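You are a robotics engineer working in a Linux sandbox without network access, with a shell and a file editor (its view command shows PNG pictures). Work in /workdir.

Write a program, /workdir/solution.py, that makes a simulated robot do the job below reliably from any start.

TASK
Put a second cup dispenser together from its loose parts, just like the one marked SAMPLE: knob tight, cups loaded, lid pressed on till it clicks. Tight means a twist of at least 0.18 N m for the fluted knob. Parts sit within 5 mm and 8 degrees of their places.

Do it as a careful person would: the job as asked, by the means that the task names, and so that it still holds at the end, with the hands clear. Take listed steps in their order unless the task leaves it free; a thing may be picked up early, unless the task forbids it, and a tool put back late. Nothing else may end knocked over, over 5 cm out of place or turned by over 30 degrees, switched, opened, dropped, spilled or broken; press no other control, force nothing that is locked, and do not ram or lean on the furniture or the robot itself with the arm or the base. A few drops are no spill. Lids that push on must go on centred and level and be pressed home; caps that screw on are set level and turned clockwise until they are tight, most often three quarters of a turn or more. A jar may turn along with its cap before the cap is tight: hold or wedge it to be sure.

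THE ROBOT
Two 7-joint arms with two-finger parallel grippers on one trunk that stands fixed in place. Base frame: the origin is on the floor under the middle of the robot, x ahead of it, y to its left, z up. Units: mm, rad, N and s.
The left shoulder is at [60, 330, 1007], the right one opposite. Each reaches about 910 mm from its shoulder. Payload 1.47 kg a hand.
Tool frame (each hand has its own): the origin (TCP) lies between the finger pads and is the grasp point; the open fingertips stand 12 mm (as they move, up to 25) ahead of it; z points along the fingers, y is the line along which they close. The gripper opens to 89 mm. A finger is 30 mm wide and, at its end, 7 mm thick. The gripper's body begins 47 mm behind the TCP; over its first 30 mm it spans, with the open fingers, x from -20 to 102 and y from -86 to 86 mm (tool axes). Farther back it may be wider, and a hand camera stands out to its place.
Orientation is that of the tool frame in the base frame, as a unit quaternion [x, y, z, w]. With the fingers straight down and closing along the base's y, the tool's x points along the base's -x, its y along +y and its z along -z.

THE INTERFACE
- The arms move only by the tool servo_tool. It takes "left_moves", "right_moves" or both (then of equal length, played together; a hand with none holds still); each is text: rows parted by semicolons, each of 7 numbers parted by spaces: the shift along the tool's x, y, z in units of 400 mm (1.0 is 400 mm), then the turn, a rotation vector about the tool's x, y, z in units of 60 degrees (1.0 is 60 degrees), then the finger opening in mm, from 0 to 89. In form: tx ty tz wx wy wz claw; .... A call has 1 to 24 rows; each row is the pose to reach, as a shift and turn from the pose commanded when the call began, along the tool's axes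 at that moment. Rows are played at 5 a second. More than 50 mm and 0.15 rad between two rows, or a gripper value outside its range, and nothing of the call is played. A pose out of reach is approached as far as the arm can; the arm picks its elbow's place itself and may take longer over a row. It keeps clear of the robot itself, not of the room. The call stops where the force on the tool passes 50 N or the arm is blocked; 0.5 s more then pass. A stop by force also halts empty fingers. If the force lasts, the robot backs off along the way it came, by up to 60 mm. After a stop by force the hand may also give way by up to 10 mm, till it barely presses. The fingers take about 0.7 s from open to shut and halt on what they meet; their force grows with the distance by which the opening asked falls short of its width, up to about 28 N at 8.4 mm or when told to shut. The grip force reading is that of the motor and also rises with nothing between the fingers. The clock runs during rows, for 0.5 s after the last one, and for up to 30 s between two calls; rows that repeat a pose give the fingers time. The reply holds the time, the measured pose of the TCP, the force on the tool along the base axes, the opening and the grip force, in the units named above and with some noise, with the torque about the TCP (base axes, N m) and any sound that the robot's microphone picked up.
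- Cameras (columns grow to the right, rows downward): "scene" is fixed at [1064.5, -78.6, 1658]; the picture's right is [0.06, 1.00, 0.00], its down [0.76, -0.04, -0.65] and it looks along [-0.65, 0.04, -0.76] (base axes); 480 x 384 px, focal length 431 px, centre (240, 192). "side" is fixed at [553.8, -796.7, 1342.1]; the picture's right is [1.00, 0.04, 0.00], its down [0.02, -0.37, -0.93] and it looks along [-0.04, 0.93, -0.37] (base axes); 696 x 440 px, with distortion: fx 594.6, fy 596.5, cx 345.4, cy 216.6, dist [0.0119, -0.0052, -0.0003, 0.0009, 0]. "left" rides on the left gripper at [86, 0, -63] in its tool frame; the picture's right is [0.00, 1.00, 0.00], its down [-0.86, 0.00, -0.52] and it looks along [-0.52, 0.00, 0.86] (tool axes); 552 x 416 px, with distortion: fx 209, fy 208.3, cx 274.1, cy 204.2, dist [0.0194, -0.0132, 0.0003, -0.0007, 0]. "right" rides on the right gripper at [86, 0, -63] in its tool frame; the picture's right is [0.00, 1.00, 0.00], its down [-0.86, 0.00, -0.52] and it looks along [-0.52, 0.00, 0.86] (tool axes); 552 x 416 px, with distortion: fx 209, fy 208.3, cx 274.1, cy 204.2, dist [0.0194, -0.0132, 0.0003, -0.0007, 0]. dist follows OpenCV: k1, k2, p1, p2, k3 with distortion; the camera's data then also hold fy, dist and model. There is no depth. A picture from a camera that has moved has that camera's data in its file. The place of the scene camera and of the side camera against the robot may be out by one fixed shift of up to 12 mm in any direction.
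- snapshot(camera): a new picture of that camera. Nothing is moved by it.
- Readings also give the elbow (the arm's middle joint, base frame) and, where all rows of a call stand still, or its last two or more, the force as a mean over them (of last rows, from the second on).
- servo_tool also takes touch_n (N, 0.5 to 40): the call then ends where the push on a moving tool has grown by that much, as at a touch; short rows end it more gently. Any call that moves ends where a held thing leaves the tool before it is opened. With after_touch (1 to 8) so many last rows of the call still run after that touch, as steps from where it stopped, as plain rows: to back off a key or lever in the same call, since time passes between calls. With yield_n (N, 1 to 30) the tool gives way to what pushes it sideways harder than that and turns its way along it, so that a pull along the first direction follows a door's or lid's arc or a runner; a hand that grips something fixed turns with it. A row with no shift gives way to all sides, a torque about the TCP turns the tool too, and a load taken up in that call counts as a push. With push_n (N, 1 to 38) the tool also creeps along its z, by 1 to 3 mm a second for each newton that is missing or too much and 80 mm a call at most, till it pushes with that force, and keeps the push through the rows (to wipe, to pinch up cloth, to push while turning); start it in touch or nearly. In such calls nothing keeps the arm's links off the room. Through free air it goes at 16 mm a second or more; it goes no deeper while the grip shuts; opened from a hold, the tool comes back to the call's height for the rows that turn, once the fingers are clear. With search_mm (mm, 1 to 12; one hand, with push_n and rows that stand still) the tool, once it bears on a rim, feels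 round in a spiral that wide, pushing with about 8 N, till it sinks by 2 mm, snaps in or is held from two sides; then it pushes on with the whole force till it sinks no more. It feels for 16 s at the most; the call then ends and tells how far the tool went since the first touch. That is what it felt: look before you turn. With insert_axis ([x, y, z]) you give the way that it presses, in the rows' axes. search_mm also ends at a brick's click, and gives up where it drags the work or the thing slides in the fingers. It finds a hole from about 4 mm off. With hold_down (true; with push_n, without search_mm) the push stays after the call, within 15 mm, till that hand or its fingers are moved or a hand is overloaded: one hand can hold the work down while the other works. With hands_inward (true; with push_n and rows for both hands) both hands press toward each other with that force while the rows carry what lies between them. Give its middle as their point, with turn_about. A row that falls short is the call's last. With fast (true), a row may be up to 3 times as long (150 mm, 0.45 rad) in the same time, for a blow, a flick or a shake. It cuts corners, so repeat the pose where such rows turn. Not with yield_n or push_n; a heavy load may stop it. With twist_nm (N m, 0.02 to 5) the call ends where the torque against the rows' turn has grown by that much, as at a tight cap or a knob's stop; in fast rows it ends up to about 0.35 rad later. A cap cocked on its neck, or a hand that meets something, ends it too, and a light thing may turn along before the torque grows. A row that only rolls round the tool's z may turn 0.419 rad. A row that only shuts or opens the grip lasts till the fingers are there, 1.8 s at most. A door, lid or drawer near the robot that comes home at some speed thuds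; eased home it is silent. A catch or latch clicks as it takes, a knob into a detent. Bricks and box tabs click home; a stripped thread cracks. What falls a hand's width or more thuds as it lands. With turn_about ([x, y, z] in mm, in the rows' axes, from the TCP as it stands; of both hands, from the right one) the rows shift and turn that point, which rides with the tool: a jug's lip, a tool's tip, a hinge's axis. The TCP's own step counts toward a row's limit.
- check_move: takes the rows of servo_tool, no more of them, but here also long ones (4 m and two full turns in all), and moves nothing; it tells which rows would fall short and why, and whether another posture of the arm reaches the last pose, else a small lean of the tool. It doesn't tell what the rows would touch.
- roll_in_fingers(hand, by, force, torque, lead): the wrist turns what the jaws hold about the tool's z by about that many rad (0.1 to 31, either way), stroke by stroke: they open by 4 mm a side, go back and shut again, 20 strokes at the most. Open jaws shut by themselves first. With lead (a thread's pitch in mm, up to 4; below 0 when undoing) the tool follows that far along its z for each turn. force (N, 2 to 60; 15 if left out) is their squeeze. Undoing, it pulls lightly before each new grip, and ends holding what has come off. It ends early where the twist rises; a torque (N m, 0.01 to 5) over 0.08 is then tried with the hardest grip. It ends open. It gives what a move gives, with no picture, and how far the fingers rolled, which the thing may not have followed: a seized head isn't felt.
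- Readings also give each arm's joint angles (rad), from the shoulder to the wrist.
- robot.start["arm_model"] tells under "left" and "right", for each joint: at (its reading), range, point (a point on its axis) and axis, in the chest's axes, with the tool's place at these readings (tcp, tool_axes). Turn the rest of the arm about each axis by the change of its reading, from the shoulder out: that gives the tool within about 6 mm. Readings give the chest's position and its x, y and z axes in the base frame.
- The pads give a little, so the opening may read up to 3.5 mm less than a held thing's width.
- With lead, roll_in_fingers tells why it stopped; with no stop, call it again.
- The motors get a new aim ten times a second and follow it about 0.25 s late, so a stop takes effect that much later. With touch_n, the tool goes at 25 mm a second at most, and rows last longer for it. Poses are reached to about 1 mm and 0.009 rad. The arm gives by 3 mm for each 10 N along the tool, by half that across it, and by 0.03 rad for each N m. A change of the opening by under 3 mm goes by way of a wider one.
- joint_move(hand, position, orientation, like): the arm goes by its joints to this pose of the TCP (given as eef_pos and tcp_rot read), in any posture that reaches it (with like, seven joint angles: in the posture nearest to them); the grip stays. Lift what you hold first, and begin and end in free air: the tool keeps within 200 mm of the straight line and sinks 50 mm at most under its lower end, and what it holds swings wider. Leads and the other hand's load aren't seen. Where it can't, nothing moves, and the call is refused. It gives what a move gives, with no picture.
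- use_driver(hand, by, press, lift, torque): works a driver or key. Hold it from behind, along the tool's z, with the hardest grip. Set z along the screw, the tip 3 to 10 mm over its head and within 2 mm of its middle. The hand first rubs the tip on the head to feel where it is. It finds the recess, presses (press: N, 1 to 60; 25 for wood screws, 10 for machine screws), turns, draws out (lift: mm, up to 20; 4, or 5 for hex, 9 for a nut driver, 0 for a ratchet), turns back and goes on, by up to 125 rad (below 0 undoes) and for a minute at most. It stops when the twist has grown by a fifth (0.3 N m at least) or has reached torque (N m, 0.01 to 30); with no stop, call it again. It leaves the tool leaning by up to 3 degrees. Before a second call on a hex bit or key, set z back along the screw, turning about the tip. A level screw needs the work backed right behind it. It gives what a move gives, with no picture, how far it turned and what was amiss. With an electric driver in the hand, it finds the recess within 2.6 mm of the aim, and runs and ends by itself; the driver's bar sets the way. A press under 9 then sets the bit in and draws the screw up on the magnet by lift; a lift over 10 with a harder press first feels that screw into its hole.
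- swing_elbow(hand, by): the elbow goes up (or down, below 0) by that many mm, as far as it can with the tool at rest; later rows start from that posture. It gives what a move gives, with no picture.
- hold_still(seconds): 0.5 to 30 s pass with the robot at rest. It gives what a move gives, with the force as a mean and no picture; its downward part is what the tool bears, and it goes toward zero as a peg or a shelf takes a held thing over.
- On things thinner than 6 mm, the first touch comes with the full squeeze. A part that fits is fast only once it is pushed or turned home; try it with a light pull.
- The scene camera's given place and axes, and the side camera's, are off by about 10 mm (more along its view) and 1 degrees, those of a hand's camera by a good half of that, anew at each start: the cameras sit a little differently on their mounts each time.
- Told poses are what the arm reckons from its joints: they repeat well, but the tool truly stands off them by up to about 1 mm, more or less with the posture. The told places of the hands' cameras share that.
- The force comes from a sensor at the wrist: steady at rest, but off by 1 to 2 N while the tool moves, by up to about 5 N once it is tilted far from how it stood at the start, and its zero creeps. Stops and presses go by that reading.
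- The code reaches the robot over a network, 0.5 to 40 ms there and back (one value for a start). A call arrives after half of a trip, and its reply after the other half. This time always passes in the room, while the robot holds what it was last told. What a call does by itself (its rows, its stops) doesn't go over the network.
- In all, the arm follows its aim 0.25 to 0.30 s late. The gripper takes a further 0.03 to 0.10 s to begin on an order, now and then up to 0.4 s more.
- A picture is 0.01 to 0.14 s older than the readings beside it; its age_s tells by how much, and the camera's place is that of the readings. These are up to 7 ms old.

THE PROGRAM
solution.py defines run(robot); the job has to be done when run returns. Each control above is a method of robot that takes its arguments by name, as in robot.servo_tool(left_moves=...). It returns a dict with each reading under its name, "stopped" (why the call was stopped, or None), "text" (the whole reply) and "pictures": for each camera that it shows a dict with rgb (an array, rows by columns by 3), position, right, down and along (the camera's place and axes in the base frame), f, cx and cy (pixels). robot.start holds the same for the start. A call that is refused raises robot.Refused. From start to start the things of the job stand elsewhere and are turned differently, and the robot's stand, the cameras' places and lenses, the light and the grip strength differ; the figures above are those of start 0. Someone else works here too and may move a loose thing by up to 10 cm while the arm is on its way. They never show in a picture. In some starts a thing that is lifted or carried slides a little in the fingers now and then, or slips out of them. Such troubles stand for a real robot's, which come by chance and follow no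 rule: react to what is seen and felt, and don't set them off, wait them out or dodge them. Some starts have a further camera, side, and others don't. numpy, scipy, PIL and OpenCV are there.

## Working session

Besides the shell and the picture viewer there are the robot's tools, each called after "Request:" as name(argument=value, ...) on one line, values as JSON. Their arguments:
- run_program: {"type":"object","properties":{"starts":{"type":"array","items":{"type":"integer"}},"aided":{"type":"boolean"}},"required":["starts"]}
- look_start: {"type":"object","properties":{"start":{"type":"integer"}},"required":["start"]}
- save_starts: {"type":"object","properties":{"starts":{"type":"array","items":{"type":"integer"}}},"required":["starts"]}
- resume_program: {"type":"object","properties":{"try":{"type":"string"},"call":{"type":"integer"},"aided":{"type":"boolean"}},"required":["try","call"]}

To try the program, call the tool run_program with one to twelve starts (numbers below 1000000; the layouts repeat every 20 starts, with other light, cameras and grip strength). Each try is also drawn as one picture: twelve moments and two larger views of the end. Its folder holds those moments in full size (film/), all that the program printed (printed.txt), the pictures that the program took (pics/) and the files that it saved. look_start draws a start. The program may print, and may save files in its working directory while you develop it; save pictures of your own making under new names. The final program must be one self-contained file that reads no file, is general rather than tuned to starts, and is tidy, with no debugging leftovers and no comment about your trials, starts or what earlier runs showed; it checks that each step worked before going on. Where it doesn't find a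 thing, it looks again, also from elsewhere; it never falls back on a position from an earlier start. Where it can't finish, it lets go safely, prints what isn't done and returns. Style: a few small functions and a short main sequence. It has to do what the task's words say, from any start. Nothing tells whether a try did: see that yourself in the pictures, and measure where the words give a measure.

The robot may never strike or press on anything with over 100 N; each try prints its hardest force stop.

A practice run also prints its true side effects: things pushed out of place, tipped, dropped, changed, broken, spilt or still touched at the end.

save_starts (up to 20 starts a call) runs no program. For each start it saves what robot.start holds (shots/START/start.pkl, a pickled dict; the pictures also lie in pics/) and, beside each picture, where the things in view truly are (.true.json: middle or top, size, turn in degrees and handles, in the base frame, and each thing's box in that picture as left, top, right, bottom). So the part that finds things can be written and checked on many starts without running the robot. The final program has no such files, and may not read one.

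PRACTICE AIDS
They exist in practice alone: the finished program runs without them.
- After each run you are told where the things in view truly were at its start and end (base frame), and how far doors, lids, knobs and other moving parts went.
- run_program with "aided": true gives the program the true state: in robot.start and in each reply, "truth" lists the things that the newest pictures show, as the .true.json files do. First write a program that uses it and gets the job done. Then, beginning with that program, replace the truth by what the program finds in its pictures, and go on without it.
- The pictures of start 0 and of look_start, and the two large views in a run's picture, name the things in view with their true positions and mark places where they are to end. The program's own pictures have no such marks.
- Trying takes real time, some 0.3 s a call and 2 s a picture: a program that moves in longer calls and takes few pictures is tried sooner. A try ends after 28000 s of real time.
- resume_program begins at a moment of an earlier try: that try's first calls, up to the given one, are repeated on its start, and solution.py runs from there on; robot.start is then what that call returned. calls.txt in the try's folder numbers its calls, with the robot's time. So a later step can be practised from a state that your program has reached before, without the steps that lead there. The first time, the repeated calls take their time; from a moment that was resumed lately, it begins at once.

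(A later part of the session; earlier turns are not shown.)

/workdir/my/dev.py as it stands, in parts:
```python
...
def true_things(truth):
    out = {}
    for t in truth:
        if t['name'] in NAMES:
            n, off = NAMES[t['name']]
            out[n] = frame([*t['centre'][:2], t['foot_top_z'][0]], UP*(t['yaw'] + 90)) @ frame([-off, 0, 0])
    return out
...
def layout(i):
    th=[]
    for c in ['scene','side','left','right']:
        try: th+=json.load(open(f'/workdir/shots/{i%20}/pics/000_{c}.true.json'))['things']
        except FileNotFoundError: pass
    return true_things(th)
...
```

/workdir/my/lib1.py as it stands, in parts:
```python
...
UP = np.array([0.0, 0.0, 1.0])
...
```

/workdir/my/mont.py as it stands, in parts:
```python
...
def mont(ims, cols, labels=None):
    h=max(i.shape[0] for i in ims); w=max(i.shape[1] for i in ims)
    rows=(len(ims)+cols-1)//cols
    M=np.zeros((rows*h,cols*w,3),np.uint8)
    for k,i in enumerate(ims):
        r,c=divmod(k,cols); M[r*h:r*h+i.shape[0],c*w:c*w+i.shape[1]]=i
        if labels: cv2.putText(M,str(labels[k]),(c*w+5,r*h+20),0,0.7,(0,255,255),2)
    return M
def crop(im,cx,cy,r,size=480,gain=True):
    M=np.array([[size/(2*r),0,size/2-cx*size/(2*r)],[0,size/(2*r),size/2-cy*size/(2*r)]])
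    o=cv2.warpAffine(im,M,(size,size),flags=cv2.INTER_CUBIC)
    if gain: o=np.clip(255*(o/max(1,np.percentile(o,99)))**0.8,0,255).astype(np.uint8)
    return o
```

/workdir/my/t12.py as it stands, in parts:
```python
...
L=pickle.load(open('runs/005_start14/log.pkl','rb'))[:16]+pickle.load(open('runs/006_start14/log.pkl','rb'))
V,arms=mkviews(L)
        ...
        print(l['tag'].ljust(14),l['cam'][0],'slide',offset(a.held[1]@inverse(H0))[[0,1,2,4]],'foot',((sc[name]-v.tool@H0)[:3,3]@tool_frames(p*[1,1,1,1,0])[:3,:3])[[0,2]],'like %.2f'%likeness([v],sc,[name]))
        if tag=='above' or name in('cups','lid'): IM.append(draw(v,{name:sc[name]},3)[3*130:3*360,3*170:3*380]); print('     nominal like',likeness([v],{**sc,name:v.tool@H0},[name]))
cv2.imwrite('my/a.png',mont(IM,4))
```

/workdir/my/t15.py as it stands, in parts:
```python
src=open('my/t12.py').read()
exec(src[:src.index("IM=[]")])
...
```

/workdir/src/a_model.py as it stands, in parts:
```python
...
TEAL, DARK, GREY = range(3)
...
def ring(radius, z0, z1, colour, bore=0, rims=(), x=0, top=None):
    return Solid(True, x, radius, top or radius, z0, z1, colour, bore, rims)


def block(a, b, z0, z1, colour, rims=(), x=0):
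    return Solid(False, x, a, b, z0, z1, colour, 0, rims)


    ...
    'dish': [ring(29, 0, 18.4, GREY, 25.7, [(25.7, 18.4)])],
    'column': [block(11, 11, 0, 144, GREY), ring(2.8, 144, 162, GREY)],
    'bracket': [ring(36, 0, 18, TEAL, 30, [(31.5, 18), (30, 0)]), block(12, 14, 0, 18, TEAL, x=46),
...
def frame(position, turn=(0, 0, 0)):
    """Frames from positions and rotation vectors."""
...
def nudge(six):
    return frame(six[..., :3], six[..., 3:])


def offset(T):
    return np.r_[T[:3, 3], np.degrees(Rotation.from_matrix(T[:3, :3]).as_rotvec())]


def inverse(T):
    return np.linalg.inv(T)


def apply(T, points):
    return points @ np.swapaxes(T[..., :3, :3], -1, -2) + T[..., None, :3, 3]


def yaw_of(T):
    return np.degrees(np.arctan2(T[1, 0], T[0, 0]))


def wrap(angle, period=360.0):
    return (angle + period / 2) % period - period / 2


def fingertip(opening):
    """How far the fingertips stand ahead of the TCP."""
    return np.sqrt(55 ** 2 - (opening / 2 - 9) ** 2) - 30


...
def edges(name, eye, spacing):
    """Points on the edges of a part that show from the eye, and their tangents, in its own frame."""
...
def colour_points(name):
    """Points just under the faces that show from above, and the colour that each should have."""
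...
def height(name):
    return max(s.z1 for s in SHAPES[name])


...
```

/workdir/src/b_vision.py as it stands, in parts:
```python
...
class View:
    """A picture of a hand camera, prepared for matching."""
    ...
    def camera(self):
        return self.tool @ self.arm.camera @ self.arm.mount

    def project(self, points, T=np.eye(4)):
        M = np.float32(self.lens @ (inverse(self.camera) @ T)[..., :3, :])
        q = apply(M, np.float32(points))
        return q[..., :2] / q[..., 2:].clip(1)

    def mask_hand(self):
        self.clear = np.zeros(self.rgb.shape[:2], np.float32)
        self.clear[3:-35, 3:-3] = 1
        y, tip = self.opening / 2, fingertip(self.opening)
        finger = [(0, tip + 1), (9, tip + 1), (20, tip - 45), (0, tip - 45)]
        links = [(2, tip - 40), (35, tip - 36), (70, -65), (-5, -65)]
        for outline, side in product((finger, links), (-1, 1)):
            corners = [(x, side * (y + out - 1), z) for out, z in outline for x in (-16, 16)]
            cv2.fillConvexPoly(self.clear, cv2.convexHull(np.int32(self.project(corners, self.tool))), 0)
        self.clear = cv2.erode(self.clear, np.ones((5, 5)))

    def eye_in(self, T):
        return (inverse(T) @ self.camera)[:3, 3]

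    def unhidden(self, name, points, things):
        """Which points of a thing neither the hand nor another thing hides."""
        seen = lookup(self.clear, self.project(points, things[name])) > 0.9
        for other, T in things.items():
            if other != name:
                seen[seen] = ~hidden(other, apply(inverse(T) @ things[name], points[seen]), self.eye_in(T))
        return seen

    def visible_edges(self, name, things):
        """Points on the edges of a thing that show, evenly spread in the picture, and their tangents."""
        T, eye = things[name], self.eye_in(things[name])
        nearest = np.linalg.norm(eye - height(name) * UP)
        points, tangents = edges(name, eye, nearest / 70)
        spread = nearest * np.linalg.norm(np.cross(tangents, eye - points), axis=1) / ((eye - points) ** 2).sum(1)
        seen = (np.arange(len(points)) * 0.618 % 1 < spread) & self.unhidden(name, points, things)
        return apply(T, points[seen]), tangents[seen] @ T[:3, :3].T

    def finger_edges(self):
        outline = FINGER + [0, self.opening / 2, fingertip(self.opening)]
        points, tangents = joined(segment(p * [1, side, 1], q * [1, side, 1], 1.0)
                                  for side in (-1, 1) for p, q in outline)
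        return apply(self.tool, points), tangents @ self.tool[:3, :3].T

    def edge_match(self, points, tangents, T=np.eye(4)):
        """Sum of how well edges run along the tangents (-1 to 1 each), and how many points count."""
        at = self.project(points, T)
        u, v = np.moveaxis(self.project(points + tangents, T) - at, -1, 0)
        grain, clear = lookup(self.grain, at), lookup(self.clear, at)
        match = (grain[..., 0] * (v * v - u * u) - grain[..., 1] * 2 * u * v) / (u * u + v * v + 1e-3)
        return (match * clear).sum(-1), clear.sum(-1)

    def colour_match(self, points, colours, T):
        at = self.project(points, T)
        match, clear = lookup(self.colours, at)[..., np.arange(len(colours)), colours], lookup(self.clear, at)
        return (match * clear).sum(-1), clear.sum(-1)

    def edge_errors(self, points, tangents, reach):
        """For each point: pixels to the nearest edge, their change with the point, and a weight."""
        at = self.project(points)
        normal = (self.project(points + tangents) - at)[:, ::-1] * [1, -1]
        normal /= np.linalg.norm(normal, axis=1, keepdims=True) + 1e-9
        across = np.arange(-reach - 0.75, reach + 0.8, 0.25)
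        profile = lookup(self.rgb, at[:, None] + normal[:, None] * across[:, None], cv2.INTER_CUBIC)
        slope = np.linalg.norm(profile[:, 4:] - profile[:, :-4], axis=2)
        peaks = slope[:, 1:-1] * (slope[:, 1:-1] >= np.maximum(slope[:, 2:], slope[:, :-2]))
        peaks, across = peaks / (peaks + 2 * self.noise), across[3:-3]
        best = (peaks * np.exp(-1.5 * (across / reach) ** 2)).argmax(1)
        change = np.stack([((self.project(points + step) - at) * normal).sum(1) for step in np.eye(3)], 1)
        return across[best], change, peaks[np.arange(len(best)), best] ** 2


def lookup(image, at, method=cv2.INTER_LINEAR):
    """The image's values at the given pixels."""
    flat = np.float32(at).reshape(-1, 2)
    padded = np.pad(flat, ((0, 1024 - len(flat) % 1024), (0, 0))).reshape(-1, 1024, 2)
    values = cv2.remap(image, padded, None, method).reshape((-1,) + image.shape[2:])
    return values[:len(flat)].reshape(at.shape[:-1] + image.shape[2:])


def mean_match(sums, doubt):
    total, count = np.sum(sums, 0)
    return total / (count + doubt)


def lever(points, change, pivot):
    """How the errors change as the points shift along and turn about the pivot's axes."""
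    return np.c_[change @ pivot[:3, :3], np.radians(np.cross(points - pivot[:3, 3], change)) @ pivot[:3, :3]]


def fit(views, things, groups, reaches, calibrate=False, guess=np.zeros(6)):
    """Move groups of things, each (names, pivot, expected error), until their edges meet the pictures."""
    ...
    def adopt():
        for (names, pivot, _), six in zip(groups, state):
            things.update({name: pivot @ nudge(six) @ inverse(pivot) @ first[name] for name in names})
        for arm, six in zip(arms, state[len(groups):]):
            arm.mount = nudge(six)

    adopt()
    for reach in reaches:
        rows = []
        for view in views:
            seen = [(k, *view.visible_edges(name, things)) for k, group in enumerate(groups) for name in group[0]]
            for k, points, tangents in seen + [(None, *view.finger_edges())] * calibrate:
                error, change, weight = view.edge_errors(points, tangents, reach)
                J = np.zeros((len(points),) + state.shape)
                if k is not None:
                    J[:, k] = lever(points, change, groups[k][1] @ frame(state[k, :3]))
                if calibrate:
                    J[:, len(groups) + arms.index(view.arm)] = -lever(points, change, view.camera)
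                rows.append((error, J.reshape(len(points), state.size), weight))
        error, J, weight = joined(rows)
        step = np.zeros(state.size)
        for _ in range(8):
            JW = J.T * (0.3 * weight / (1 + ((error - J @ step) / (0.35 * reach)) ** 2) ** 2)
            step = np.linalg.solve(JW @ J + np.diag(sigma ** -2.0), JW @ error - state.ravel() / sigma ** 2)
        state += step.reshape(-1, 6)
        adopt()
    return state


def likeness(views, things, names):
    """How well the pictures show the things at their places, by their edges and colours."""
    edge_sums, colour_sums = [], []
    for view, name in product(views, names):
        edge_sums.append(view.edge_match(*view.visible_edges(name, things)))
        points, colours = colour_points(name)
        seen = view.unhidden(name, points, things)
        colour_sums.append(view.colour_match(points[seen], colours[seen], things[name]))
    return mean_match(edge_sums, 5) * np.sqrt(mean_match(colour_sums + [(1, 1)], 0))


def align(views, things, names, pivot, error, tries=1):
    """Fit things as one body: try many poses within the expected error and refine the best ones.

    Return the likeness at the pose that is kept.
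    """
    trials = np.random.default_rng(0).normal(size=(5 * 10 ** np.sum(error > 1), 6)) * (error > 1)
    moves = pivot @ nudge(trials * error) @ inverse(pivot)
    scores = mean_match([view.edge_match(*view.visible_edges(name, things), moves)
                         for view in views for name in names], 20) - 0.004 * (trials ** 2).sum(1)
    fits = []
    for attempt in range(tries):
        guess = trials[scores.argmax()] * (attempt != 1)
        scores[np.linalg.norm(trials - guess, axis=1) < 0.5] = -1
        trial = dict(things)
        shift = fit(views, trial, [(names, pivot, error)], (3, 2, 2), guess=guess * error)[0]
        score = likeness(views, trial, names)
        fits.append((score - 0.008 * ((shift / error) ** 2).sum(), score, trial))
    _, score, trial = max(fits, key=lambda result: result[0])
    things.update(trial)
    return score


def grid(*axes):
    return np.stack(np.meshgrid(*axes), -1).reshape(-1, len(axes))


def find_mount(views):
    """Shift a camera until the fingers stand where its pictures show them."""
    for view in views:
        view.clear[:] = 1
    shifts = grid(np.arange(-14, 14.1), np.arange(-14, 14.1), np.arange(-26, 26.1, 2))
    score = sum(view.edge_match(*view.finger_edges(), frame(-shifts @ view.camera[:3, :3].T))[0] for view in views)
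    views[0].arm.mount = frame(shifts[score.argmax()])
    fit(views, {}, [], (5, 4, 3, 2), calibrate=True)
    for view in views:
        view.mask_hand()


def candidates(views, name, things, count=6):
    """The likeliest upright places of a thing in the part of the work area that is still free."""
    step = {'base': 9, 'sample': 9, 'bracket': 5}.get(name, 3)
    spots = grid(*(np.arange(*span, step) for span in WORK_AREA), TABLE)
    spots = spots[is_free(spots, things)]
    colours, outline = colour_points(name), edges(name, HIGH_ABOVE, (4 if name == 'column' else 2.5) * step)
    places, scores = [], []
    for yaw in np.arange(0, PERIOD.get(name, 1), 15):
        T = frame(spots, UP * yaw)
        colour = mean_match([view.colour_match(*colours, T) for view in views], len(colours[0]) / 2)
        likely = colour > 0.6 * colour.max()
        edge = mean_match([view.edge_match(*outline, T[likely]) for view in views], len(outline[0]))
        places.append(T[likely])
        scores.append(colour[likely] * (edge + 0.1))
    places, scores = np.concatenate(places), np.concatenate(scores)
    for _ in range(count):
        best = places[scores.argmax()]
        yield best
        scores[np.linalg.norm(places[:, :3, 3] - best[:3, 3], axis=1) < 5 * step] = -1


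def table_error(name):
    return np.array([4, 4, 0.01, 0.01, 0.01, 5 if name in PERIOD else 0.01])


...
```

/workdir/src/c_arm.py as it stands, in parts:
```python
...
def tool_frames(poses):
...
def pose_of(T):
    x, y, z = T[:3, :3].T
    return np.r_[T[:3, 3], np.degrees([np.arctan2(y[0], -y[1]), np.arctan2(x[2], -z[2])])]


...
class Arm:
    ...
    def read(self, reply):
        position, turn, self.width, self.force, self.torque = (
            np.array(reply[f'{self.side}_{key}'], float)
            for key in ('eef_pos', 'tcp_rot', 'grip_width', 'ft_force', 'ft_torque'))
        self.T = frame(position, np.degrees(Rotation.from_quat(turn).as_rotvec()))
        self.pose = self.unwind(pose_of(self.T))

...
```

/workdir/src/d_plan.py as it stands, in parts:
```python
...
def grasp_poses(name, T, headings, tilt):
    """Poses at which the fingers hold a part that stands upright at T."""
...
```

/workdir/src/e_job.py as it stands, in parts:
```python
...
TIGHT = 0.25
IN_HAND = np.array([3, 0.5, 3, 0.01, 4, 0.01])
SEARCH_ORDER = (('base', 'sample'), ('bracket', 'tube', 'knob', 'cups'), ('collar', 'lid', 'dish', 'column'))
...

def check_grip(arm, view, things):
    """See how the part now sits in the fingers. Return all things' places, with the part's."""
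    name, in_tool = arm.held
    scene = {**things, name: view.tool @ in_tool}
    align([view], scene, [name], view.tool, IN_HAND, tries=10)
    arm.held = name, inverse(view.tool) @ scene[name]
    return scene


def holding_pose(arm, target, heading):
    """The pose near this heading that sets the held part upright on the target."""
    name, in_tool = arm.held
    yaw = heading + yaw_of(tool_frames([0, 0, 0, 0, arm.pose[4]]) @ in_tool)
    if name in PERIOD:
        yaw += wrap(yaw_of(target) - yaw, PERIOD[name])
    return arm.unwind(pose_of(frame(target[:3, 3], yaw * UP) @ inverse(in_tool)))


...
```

View /workdir/my/a.png

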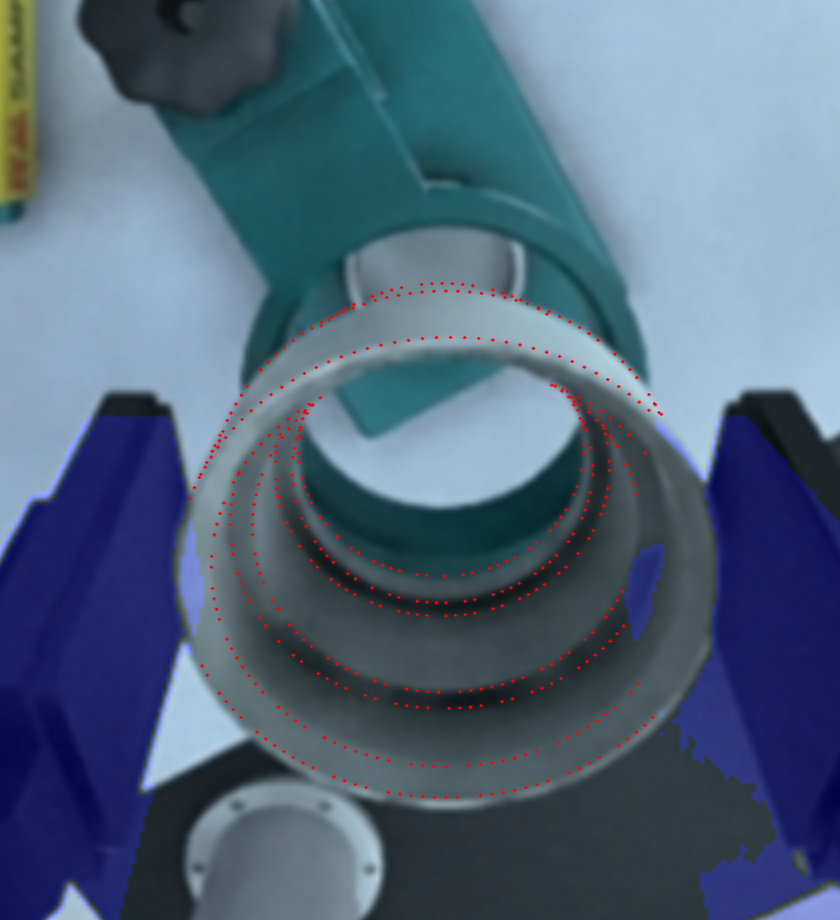

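```bash
cd /workdir && python3 - <<'E'
s=open('src/b_vision.py').read()
old=s[s.index("    def visible_edges("):s.index("    def finger_edges(")]
new='''    def visible_edges(self, name, things):
        """Points on the edges of a thing that show, evenly spread in the picture, and their tangents."""
        T, eye = things[name], self.eye_in(things[name])
        points, tangents = edges(name, eye, np.linalg.norm(eye - height(name) * UP) / 90)
        seen = np.flatnonzero(self.unhidden(name, points, things))
        seen = seen[np.unique(self.project(points[seen], T) // 2.5 @ [1, 1000], return_index=True)[1]]
        return apply(T, points[seen]), tangents[seen] @ T[:3, :3].T

'''
s=s.replace(old,new)
old=s[s.index("def align("):s.index("def grid(")]
new='''def evidence(views, things, names, moves=np.eye(4)):
    return sum(view.edge_match(*view.visible_edges(name, things), moves)[0] for view, name in product(views, names))


def align(views, things, names, pivot, error, tries=1):
    """Fit things as one body: try many poses within the expected error and refine the best ones."""
    trials = np.random.default_rng(0).normal(size=(2 * 18 ** np.sum(error > 1), 6)) * (error > 1)
    scores = evidence(views, things, names, pivot @ nudge(trials * error) @ inverse(pivot))
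    scores *= 1 - 0.01 * (trials ** 2).sum(1)
    fits = []
    for _ in range(tries):
        guess = trials[scores.argmax()]
        scores[np.linalg.norm(trials - guess, axis=1) < 0.4] = -np.inf
        fits.append(dict(things))
        fit(views, fits[-1], [(names, pivot, error)], (3, 2, 2), guess=guess * error)
    things.update(max(fits, key=lambda result: evidence(views, result, names)))
    return likeness(views, things, names)


'''
s=s.replace(old,new)
s=s.replace("""        adopt()
    return state
""","""        adopt()
""")
open('src/b_vision.py','w').write(s)
s=open('src/e_job.py').read()
old=s[s.index("def check_grip("):s.index("def holding_pose(")]
new='''def check_grip(arm, view, things):
    """See how the part now sits in the fingers. Return all things' places, with the part's."""
    name, in_tool = arm.held
    pads = view.tool @ frame([0, 0, fingertip(view.opening) - 8])
    firm, slid = ({**things, name: view.tool @ in_tool} for _ in range(2))
    fit([view], firm, [([name], pads, FIRM_GRIP)], (3, 2, 2))
    align([view], slid, [name], pads, SLID_GRIP, tries=12)
    scene = slid if evidence([view], slid, [name]) > 1.3 * evidence([view], firm, [name]) else firm
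    print('   grip', name, 'firm', offset(inverse(pads) @ firm[name] @ inverse(view.tool @ in_tool) @ pads)[[0, 1, 2, 4]].round(1), round(evidence([view], firm, [name])), 'slid', offset(inverse(pads) @ slid[name] @ inverse(view.tool @ in_tool) @ pads)[[0, 1, 2, 4]].round(1), round(evidence([view], slid, [name])), 'SLID' * (scene is slid))  # DEV
    arm.held = name, inverse(view.tool) @ scene[name]
    return scene


'''
s=s.replace(old,new)
s=s.replace("IN_HAND = np.array([3, 0.5, 3, 0.01, 4, 0.01])","FIRM_GRIP, SLID_GRIP = np.array([0.7, 0.5, 0.7, 0.01, 0.3, 0.01]), np.array([6, 0.5, 5, 0.01, 5, 0.01])")
open('src/e_job.py','w').write(s)
s=open('my/t12.py').read()
s=s.replace("; print('     nominal like',likeness([v],{**sc,name:v.tool@H0},[name]))","")
open('my/t12.py','w').write(s)
E
time python3 my/t12.py
```

```text
[array([-3.56,  7.17,  6.84, -0.43, -0.17,  0.17]), array([ 3.22,  0.77, -3.33,  0.28,  0.69,  0.04])]
dish hover     l [-0.68 -0.1 ] -0.0 like 0.52 [(4, 0.25), (8, 0.21), (15, 0.06), (37, 0.02), (44, -0.01), (61, 0.03)]
   grip dish firm [-0.3 -0.   0.2 -0. ] 146 slid [-0.5  0.   0.6 -0.7] 158 
dish lifted    l slide [-0.25 -0.04  0.2  -0.03] foot [-0.23  0.24] like 0.58
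   grip dish firm [-0.  -0.   0.1 -0. ] 158 slid [-0.3 -0.   0.4 -0.6] 163 
dish above     l slide [-0.02 -0.04  0.08 -0.02] foot [-0.02  0.09] like 0.57
dish done      l [-0.4   0.14] -0.0 like 0.63 [(4, 0.22), (7, 0.14), (14, 0.04), (30, 0.04), (44, -0.0), (55, -0.01)]
column hover   l [-0.28 -0.25] -0.6 like 0.44 [(2, 0.29), (2, 0.38), (23, 0.16), (38, 0.03), (43, 0.06), (54, 0.06)]
   grip column firm [-0.1 -0.   0.  -0. ] 41 slid [-3.9 -0.2  1.4  1. ] 61 SLID
column lifted  l slide [-4.24 -0.24  1.43  1.03] foot [-1.55  2.07] like 0.46
   grip column firm [-0.1 -0.1 -0.  -0. ] 41 slid [-1.8 -0.2  0.6  2.5] 64 SLID
column above   l slide [-2.54 -0.17  0.62  2.53] foot [3.44 0.8 ] like 0.47
column done    l [-0.17 -0.13] 0.4 like 0.50 [(1, 0.37), (1, 0.3), (28, 0.14), (31, 0.09), (41, 0.15), (65, 0.04)]
bracket hover  l [-0.31  0.46] 0.3 like 0.52 [(0, 0.52), (0, 0.38), (14, 0.09), (26, -0.0), (37, -0.0), (62, 0.03)]
   grip bracket firm [-0.3  0.  -0.9 -0.1] 63 slid [ 0.2 -0.  -1.4  0. ] 70 
bracket lifted l slide [-0.22  0.02 -0.85 -0.14] foot [-0.44 -0.97] like 0.41
   grip bracket firm [-0.2  0.  -0.9 -0.2] 69 slid [ 0.3 -0.  -1.5  0. ] 76 
bracket above  l slide [-0.18  0.03 -0.87 -0.17] foot [-0.42 -1.04] like 0.38
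bracket done   l [-2.23  0.31] -0.5 like 0.45 [(5, 0.12), (0, 0.4), (22, 0.09), (29, 0.07), (33, 0.03), (61, 0.0)]
knob hover     r [0.16 0.72] 0.0 like 0.50 [(1, 0.42), (14, -0.01), (24, -0.01), (34, 0.01), (44, 0.06), (59, -0.0)]
   grip knob firm [-0.2 -0.  -0.2  0. ] 7 slid [-0.7 -0.  -0.7 -0.4] 24 SLID
knob lifted    r slide [-0.63 -0.02 -0.73 -0.4 ] foot [-0.82 -0.73] like 0.37
   grip knob firm [-0.3  0.  -0.2  0. ] 10 slid [-0.9  0.  -0.6 -0. ] 23 SLID
knob above     r slide [-0.85  0.01 -0.57 -0.04] foot [-0.87 -0.57] like 0.35
knob done      r [ 0.66 -0.05] 0.0 like 0.39 [(12, -0.01), (15, 0.0), (26, 0.01), (34, 0.02), (43, 0.01), (60, 0.01)]
collar hover   l [0.2  0.55] -0.0 like 0.41 [(4, 0.2), (10, 0.16), (14, 0.1), (26, 0.03), (44, 0.0), (62, 0.02)]
   grip collar firm [ 0.   0.1 -0.  -0. ] 296 slid [-0.1  0.1  0.7 -0.9] 302 
collar lifted  l slide [ 0.03  0.05 -0.01 -0.05] foot [-0.01 -0.01] like 0.42
   grip collar firm [-0.3 -0.   0.1  0.1] 66 slid [-9.4 -0.1 -0.8  8.2] 223 SLID
collar above   l slide [-10.98  -0.08  -0.71   8.19] foot [-4.51  2.12] like 0.37
   grip collar firm [-0.5 -0.1 -0.2 -0.1] 271 slid [-1.4 -0.2 -1.4  2.6] 290 
collar lifted  l slide [-0.53 -0.07 -0.21 -0.06] foot [-0.61 -0.01] like 0.39
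   grip collar firm [-0.6 -0.1 -0.2 -0.1] 281 slid [-0.9 -0.   0.3 -0.8] 277 
collar above   l slide [-0.56 -0.11 -0.19 -0.05] foot [-0.63  0.01] like 0.41
collar done    l [-0.24 -0.26] -0.0 like 0.50 [(4, 0.21), (6, 0.14), (12, 0.08), (26, 0.04), (32, -0.01), (62, 0.02)]
tube hover     r [-0.57  0.54] -0.0 like 0.48 [(0, 0.48), (8, 0.05), (17, 0.01), (32, -0.01), (47, -0.0), (56, 0.03)]
   grip tube firm [-0.5 -0.1 -0.5 -0.1] 150 slid [-0.6 -0.1 -0.5 -0.4] 156 
tube lifted    r slide [-0.49 -0.08 -0.55 -0.07] foot [-0.79 -0.22] like 0.53
   grip tube firm [-0.4 -0.1 -0.6  0. ] 109 slid [-0.1 -0.  -0.9  0.5] 115 
tube above     r slide [-0.36 -0.07 -0.62  0.03] foot [-0.59 -0.36] like 0.39
tube done      r [-1.11 -0.38] -0.0 like 0.47 [(6, 0.13), (8, 0.11), (15, 0.02), (44, 0.0), (46, -0.0), (56, 0.03)]
cups hover     r [-1.05  0.53] 0.0 like 0.44 [(2, 0.23), (10, 0.07), (18, 0.02), (42, 0.05), (45, -0.0), (62, 0.01)]
   grip cups firm [ 0.2  0.1 -0.4 -0.1] 115 slid [ 0.8  0.  -0.9 -0.4] 135 
cups lifted    r slide [ 0.18  0.1  -0.37 -0.08] foot [-0.22 -0.4 ] like 0.47
   grip cups firm [ 0.2  0.  -0.6 -0. ] 97 slid [ 1.1  0.  -1.2 -0.4] 116 
cups above     r slide [ 0.24  0.02 -0.57 -0.03] foot [-0.15 -0.61] like 0.38
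cups done      r [-2.5  -0.86] -0.0 like 0.32 [(12, 0.14), (12, 0.08), (22, 0.04), (36, -0.04), (41, -0.03), (59, 0.0)]
lid hover      r [-0.57  0.39] 0.0 like 0.59 [(0, 0.58), (13, 0.1), (21, 0.1), (34, -0.02), (41, -0.01), (60, -0.01)]
   grip lid firm [0.1 0.  0.2 0. ] 40 slid [-0.7  0.   0.8  0.6] 43 
lid lifted     r slide [0.08 0.02 0.16 0.01] foot [0.14 0.13] like 0.27
   grip lid firm [0.4 0.1 0.5 0.1] 50 slid [ 0.9  0.1  0.9 -0.1] 66 SLID
lid above      r slide [ 0.94  0.09  0.94 -0.05] foot [1.17 0.57] like 0.44
lid done       r [-0.74 -0.13] -0.0 like 0.36 [(10, 0.14), (15, 0.09), (20, 0.03), (36, -0.04), (40, -0.03), (60, 0.04)]
real	0m30.853s
user	0m30.557s
sys	0m1.601s
```

```bash
cd /workdir && cat > my/t16.py <<'E'
src=open('my/t12.py').read()
exec(src[:src.index("IM=[]")])
IM=[]
for k in map(int,sys.argv[1:]):
    v,l=V[k],L[k]; name,tag=l['tag'].split(); p=pose_of(v.tool); v.mask_hand(); tr={**layout(14),**true_things(l['truth'])}
    if tag in('hover','done'):
        t=dict(tr); align([v],t,[name],t[name],table_error(name),4); T=t[name]
    else:
        yaw=p[3]+180*round(wrap(yaw_of(tr[name])-p[3])/180)*(name=='bracket')
        T=frame([0,0,0],UP*yaw); g=grasp_poses(name,T,[p[3]],round(p[4]/10)*10)[0]; T=v.tool@inverse(tool_frames(g))@T
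    im=cv2.resize(np.uint8(np.clip(v.rgb[:,:,::-1]**0.7*230,0,255)),None,fx=5,fy=5,interpolation=cv2.INTER_CUBIC)
    v.clear[:]=1; A=v.project(v.visible_edges(name,{name:T})[0])
    for a in A: cv2.circle(im,tuple(int(t) for t in (a*5+2)*8),8,(0,0,255),-1,cv2.LINE_AA,3)
    c=(A.max(0)+A.min(0))/2*5; IM.append(crop(im,*c,(A.max(0)-A.min(0)).max()*2.5+30,900,False))
cv2.imwrite('my/a.png',mont(IM,2))
E
python3 my/t16.py 4 5 7 9
```

```text
[array([-3.56,  7.17,  6.84, -0.43, -0.17,  0.17]), array([ 3.22,  0.77, -3.33,  0.28,  0.69,  0.04])]
```

View /workdir/my/a.png

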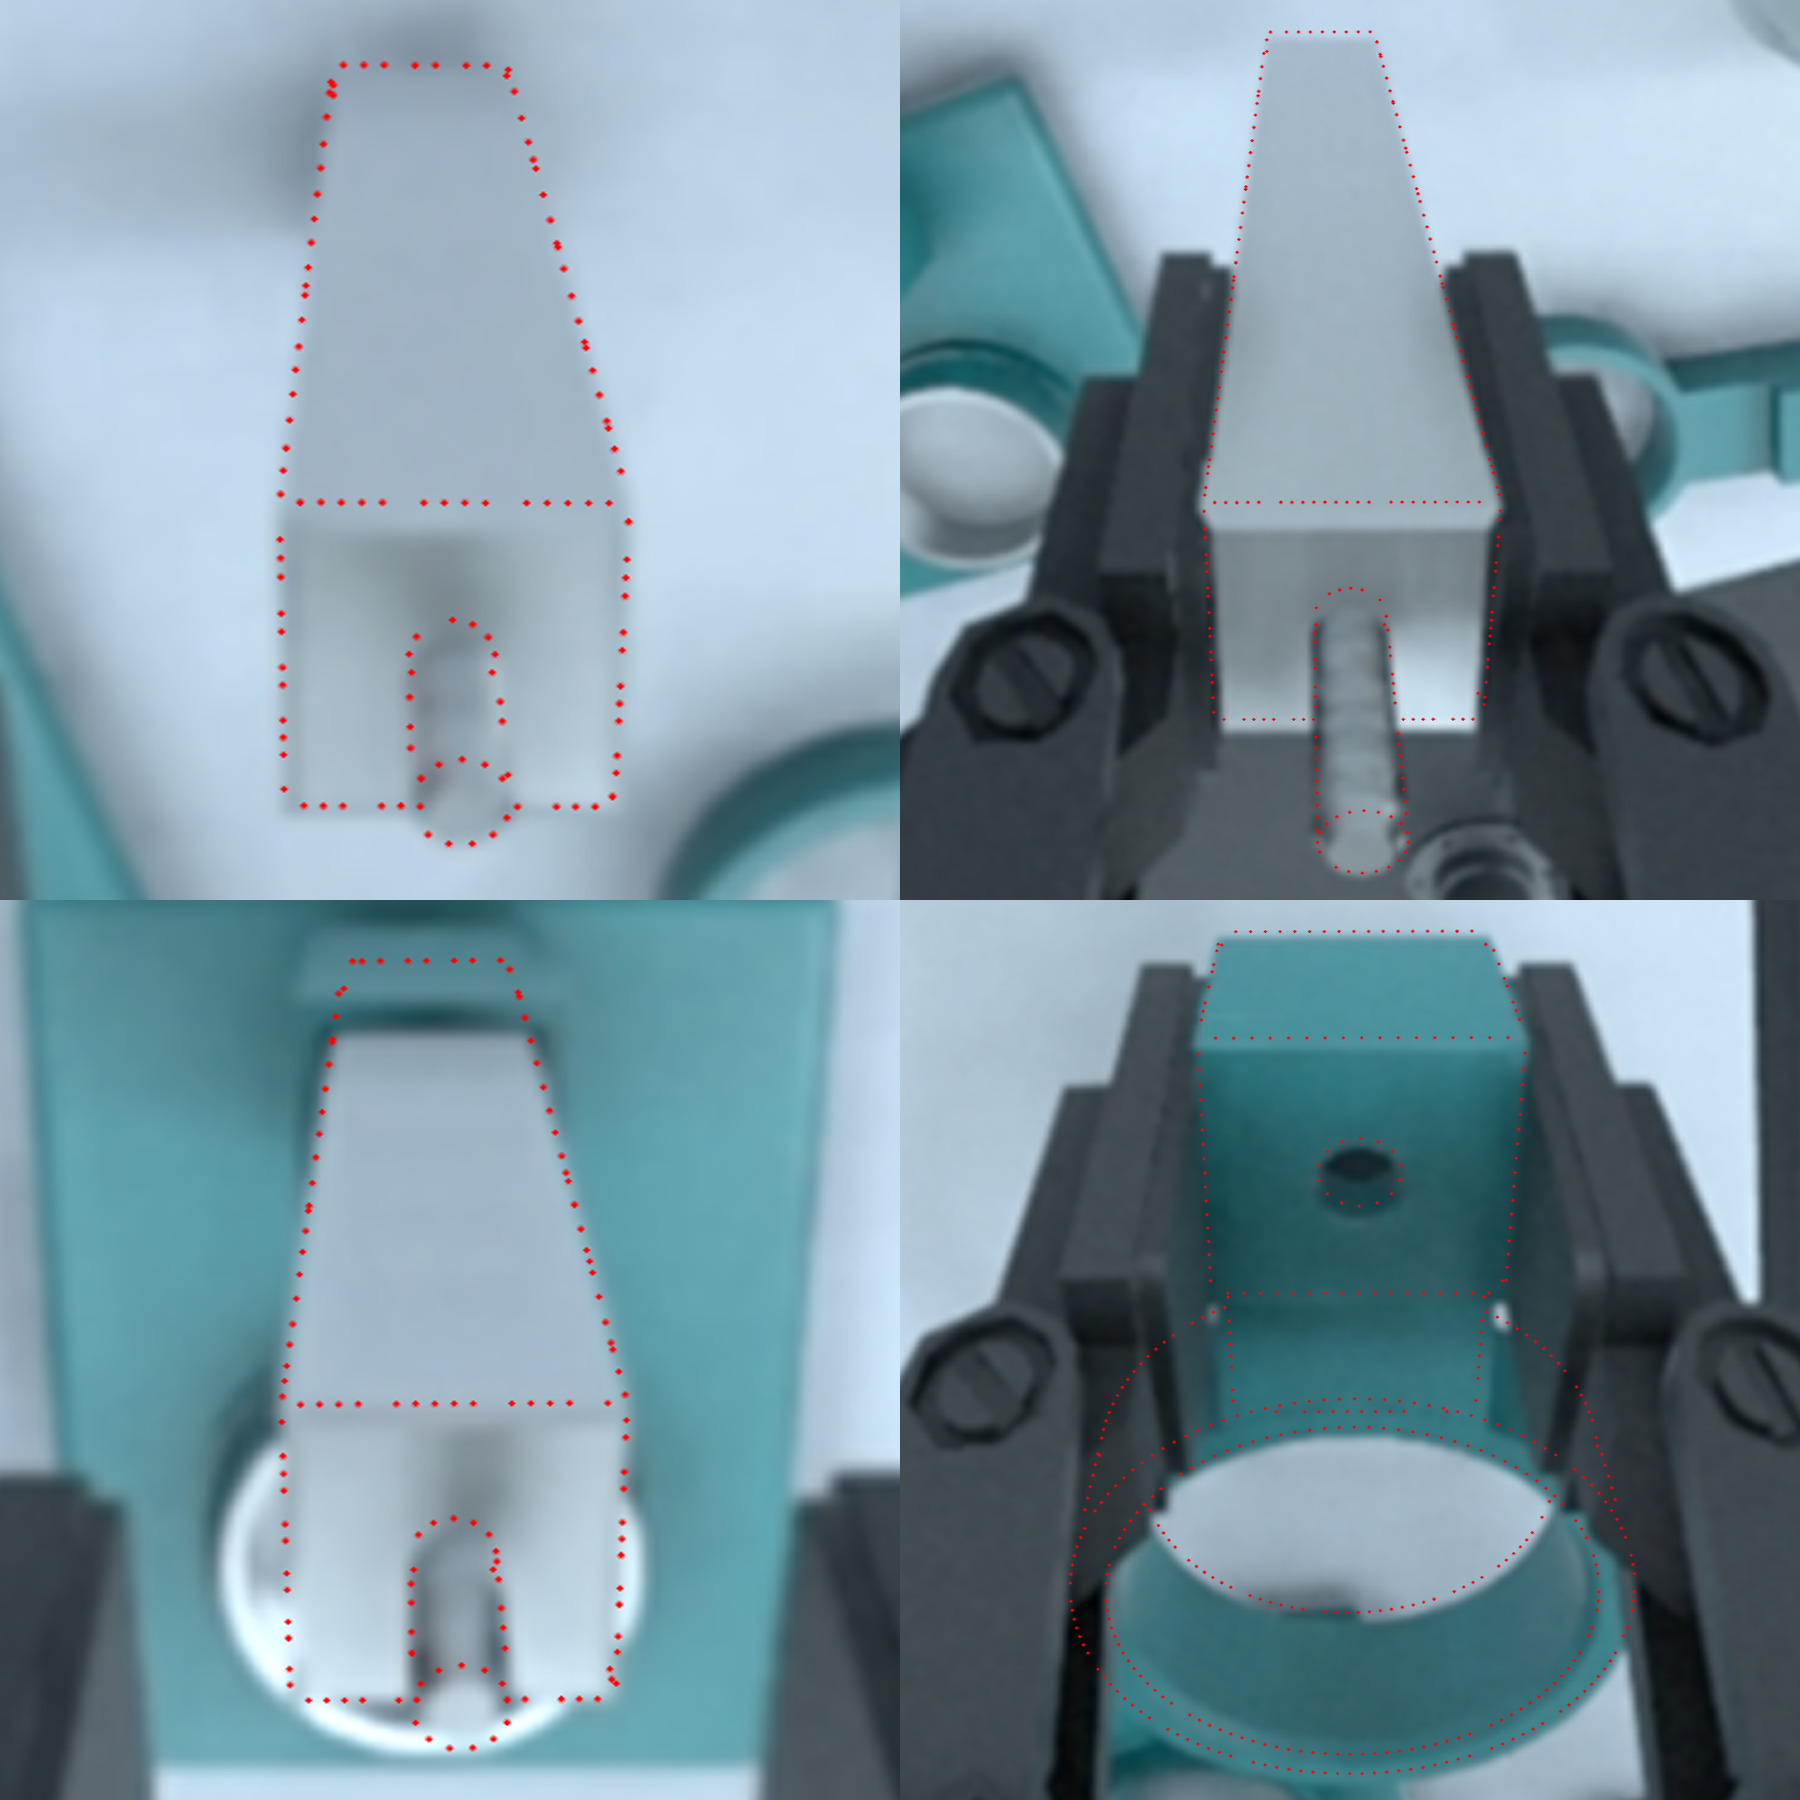

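```bash
cd /workdir && python3 - <<'E'
s=open('src/a_model.py').read()
s=s.replace("'column': [block(11, 11, 0, 144, GREY), ring(2.8, 144, 162, GREY)],","'column': [block(11, 11, 0, 143.8, GREY, [(10, 145)]), ring(2.7, 145, 161.5, GREY)],")
open('src/a_model.py','w').write(s)
s=open('src/b_vision.py').read()
old=s[s.index("    def mask_hand("):s.index("    def eye_in(")]
new='''    def mask_hand(self):
        """Mark the pixels that show the room, and those that show what is between the fingers."""
        self.inside = np.pad(np.ones(np.subtract(self.rgb.shape[:2], (42, 10)), np.float32), ((5, 37), (5, 5)))
        clear, y, tip = self.inside.copy(), self.opening / 2, fingertip(self.opening)
        finger = [(0, tip + 1), (9, tip + 1), (20, tip - 45), (0, tip - 45)]
        links = [(2, tip - 40), (35, tip - 36), (70, -65), (-5, -65)]
        for outline, side in product((finger, links), (-1, 1)):
            corners = [(x, side * (y + out - 1), z) for out, z in outline for x in (-16, 16)]
            cv2.fillConvexPoly(clear, cv2.convexHull(np.int32(self.project(corners, self.tool))), 0)
        self.clear = cv2.erode(clear, np.ones((5, 5)))

'''
s=s.replace(old,new)
s=s.replace('''        seen = lookup(self.clear, self.project(points, things[name])) > 0.9
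''','''        at = self.project(points, things[name])
        between = abs(apply(inverse(self.tool) @ things[name], points)[:, 1]) < self.opening / 2 + 0.7
        seen = np.where(between, lookup(self.inside, at), lookup(self.clear, at)) > 0.9
''')
old=s[s.index("    def edge_match("):s.index("    def edge_errors(")]
new='''    def edge_match(self, points, tangents, T=np.eye(4)):
        """How well the picture's edges run along the tangents, from -1 to 1 for each point."""
        at = self.project(points, T)
        u, v = np.moveaxis(self.project(points + tangents, T) - at, -1, 0)
        grain = lookup(self.grain, at)
        return (grain[..., 0] * (v * v - u * u) - grain[..., 1] * 2 * u * v) / (u * u + v * v + 1e-3)

    def colour_match(self, points, colours, T):
        return lookup(self.colours, self.project(points, T))[..., np.arange(len(colours)), colours]

'''
s=s.replace(old,new)
old=s[s.index("def mean_match("):s.index("def lever(")]
s=s.replace(old,'')
old=s[s.index("def likeness("):s.index("def align(")]
new='''def likeness(views, things, names):
    """How well the pictures show the things at their places, by their edges and colours."""
    edge, colour = [np.zeros(5)], [np.ones(1)]
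    for view, name in product(views, names):
        edge.append(view.edge_match(*view.visible_edges(name, things)))
        points, colours = colour_points(name)
        seen = view.unhidden(name, points, things)
        colour.append(view.colour_match(points[seen], colours[seen], things[name]))
    return np.concatenate(edge).mean() * np.sqrt(np.concatenate(colour).mean())


def evidence(views, things, names, moves=np.eye(4)):
    """How much of the things' edges the pictures show, were they moved so."""
    return sum(view.edge_match(*view.visible_edges(name, things), moves).sum(-1)
               for view, name in product(views, names))


'''
s=s.replace(old,new)
s=s.replace("""    for view in views:
        view.clear[:] = 1
""","")
s=s.replace("""    score = sum(view.edge_match(*view.finger_edges(), frame(-shifts @ view.camera[:3, :3].T))[0] for view in views)
""","""    score = sum(view.edge_match(*view.finger_edges(), frame(-shifts @ view.camera[:3, :3].T)).sum(1) for view in views)
""")
s=s.replace('''def candidates(''','''def mean_match(views, match, points, values, T):
    """The mean of a match for each frame T, over the points that the hand does not hide."""
    total, count = 0, len(points) * 0.7
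    for view in views:
        clear = lookup(view.clear, view.project(points, T))
        total, count = total + (match(view, points, values, T) * clear).sum(1), count + clear.sum(1)
    return total / count


def candidates(''')
s=s.replace("mean_match([view.colour_match(*colours, T) for view in views], len(colours[0]) / 2)","mean_match(views, View.colour_match, *colours, T)")
s=s.replace("mean_match([view.edge_match(*outline, T[likely]) for view in views], len(outline[0]))","mean_match(views, View.edge_match, *outline, T[likely])")
open('src/b_vision.py','w').write(s)
s=open('src/e_job.py').read()
s=s.replace("[0.7, 0.5, 0.7, 0.01, 0.3, 0.01]","[1, 0.5, 1, 0.01, 0.3, 0.01]")
open('src/e_job.py','w').write(s)
E
time python3 my/t12.py | grep -v -e lifted -e above
```

```text
[array([-3.56,  7.2 ,  6.82, -0.41, -0.16,  0.17]), array([ 3.25,  0.91, -3.32,  0.32,  0.67,  0.05])]
dish hover     l [-0.65 -0.08] -0.0 like 0.52 [(4, 0.25), (9, 0.2), (15, 0.07), (37, 0.01), (44, 0.0), (62, 0.03)]
   grip dish firm [-0.3 -0.   0.2 -0. ] 173 slid [-0.5  0.   0.5 -0.5] 181 
   grip dish firm [-0.  -0.   0.1 -0. ] 182 slid [-0.2  0.   0.3 -0.4] 187 
dish done      l [-0.35  0.15] -0.0 like 0.63 [(4, 0.22), (7, 0.14), (14, 0.04), (30, 0.04), (45, -0.01), (55, -0.01)]
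column hover   l [-0.82 -0.27] -0.7 like 0.45 [(2, 0.3), (0, 0.41), (23, 0.17), (39, 0.03), (42, 0.07), (55, 0.07)]
   grip column firm [-0.3 -0.1 -0.6 -0.1] 144 slid [-0.1 -0.1 -1.  -0.5] 148 
   grip column firm [-0.3 -0.1 -0.6 -0.1] 150 slid [ 0.1 -0.1 -1.1 -0.5] 151 
column done    l [-0.27 -0.1 ] 0.5 like 0.45 [(0, 0.41), (6, 0.13), (26, 0.13), (30, 0.06), (41, 0.15), (63, 0.03)]
bracket hover  l [-0.28  0.47] 0.3 like 0.52 [(0, 0.52), (0, 0.38), (14, 0.09), (27, -0.0), (37, -0.0), (62, 0.03)]
   grip bracket firm [-0.1  0.  -1.1 -0.1] 93 slid [ 0.3 -0.1 -1.5  0.1] 99 
   grip bracket firm [-0.1 -0.  -1.1 -0.1] 107 slid [ 0.3 -0.  -1.4 -0. ] 112 
bracket done   l [-2.24  0.28] 0.7 like 0.44 [(5, 0.12), (0, 0.4), (22, 0.09), (30, 0.07), (33, 0.02), (63, 0.01)]
knob hover     r [0.07 0.71] 0.0 like 0.50 [(1, 0.43), (14, -0.02), (23, -0.02), (34, 0.01), (44, 0.05), (59, -0.0)]
   grip knob firm [-0.6 -0.1 -0.6  0. ] 30 slid [-1.  -0.  -0.5 -0.7] 34 
   grip knob firm [-0.5 -0.  -0.5  0. ] 32 slid [-1.1 -0.  -0.4 -0.3] 38 
knob done      r [ 0.66 -0.12] 0.0 like 0.40 [(12, -0.02), (15, -0.0), (26, 0.01), (34, 0.01), (43, 0.01), (60, 0.01)]
collar hover   l [0.23 0.58] -0.0 like 0.41 [(4, 0.19), (10, 0.15), (14, 0.1), (29, 0.03), (47, -0.0), (62, 0.02)]
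   grip collar firm [-0.1  0.1  0.4 -0.1] 322 slid [-0.2  0.1  0.9 -0.9] 339 
   grip collar firm [-0.5 -0.1  0.2  0. ] 80 slid [-9.4 -0.   0.2  6. ] 245 SLID
   grip collar firm [-0.8 -0.   0.  -0.1] 301 slid [-0.9  0.   0.3 -0.9] 312 
   grip collar firm [-0.9 -0.1  0.  -0.1] 317 slid [-0.9 -0.   0.2 -0.8] 320 
collar done    l [-0.2  -0.27] -0.0 like 0.50 [(4, 0.21), (6, 0.13), (12, 0.08), (26, 0.04), (32, -0.0), (62, 0.02)]
tube hover     r [-0.59  0.5 ] -0.0 like 0.49 [(0, 0.48), (8, 0.06), (17, 0.01), (35, -0.01), (47, -0.0), (56, 0.03)]
   grip tube firm [-0.5 -0.  -0.6 -0.1] 204 slid [-0.6 -0.  -0.6 -0.3] 204 
   grip tube firm [-0.4 -0.  -0.7  0. ] 161 slid [-0.3 -0.  -0.8  0.3] 164 
tube done      r [-1.13 -0.38] -0.0 like 0.47 [(6, 0.13), (8, 0.11), (15, 0.02), (44, -0.0), (45, -0.01), (56, 0.03)]
cups hover     r [-0.97  0.52] 0.0 like 0.44 [(2, 0.24), (10, 0.07), (17, 0.02), (42, 0.06), (43, 0.0), (61, 0.02)]
   grip cups firm [ 0.5 -0.  -0.7 -0.1] 150 slid [ 0.8 -0.  -0.9 -0.4] 159 
   grip cups firm [ 0.7 -0.  -0.9 -0. ] 135 slid [ 1.1 -0.1 -1.3 -0.1] 144 
cups done      r [-2.42 -0.95] -0.0 like 0.32 [(11, 0.13), (10, 0.09), (22, 0.03), (39, -0.04), (41, -0.03), (58, 0.0)]
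lid hover      r [-0.55  0.32] 0.0 like 0.59 [(0, 0.58), (13, 0.09), (20, 0.1), (34, -0.03), (41, -0.01), (60, -0.01)]
   grip lid firm [ 0.1 -0.   0.2  0. ] 47 slid [0.2 0.  0.1 0.7] 48 
   grip lid firm [0.8 0.1 0.8 0. ] 66 slid [ 0.9  0.1  1.  -0.2] 69 
lid done       r [-0.74 -0.11] -0.0 like 0.36 [(10, 0.14), (13, 0.07), (20, 0.02), (36, -0.03), (40, -0.02), (60, 0.04)]
real	0m38.756s
user	0m37.567s
sys	0m1.890s
```

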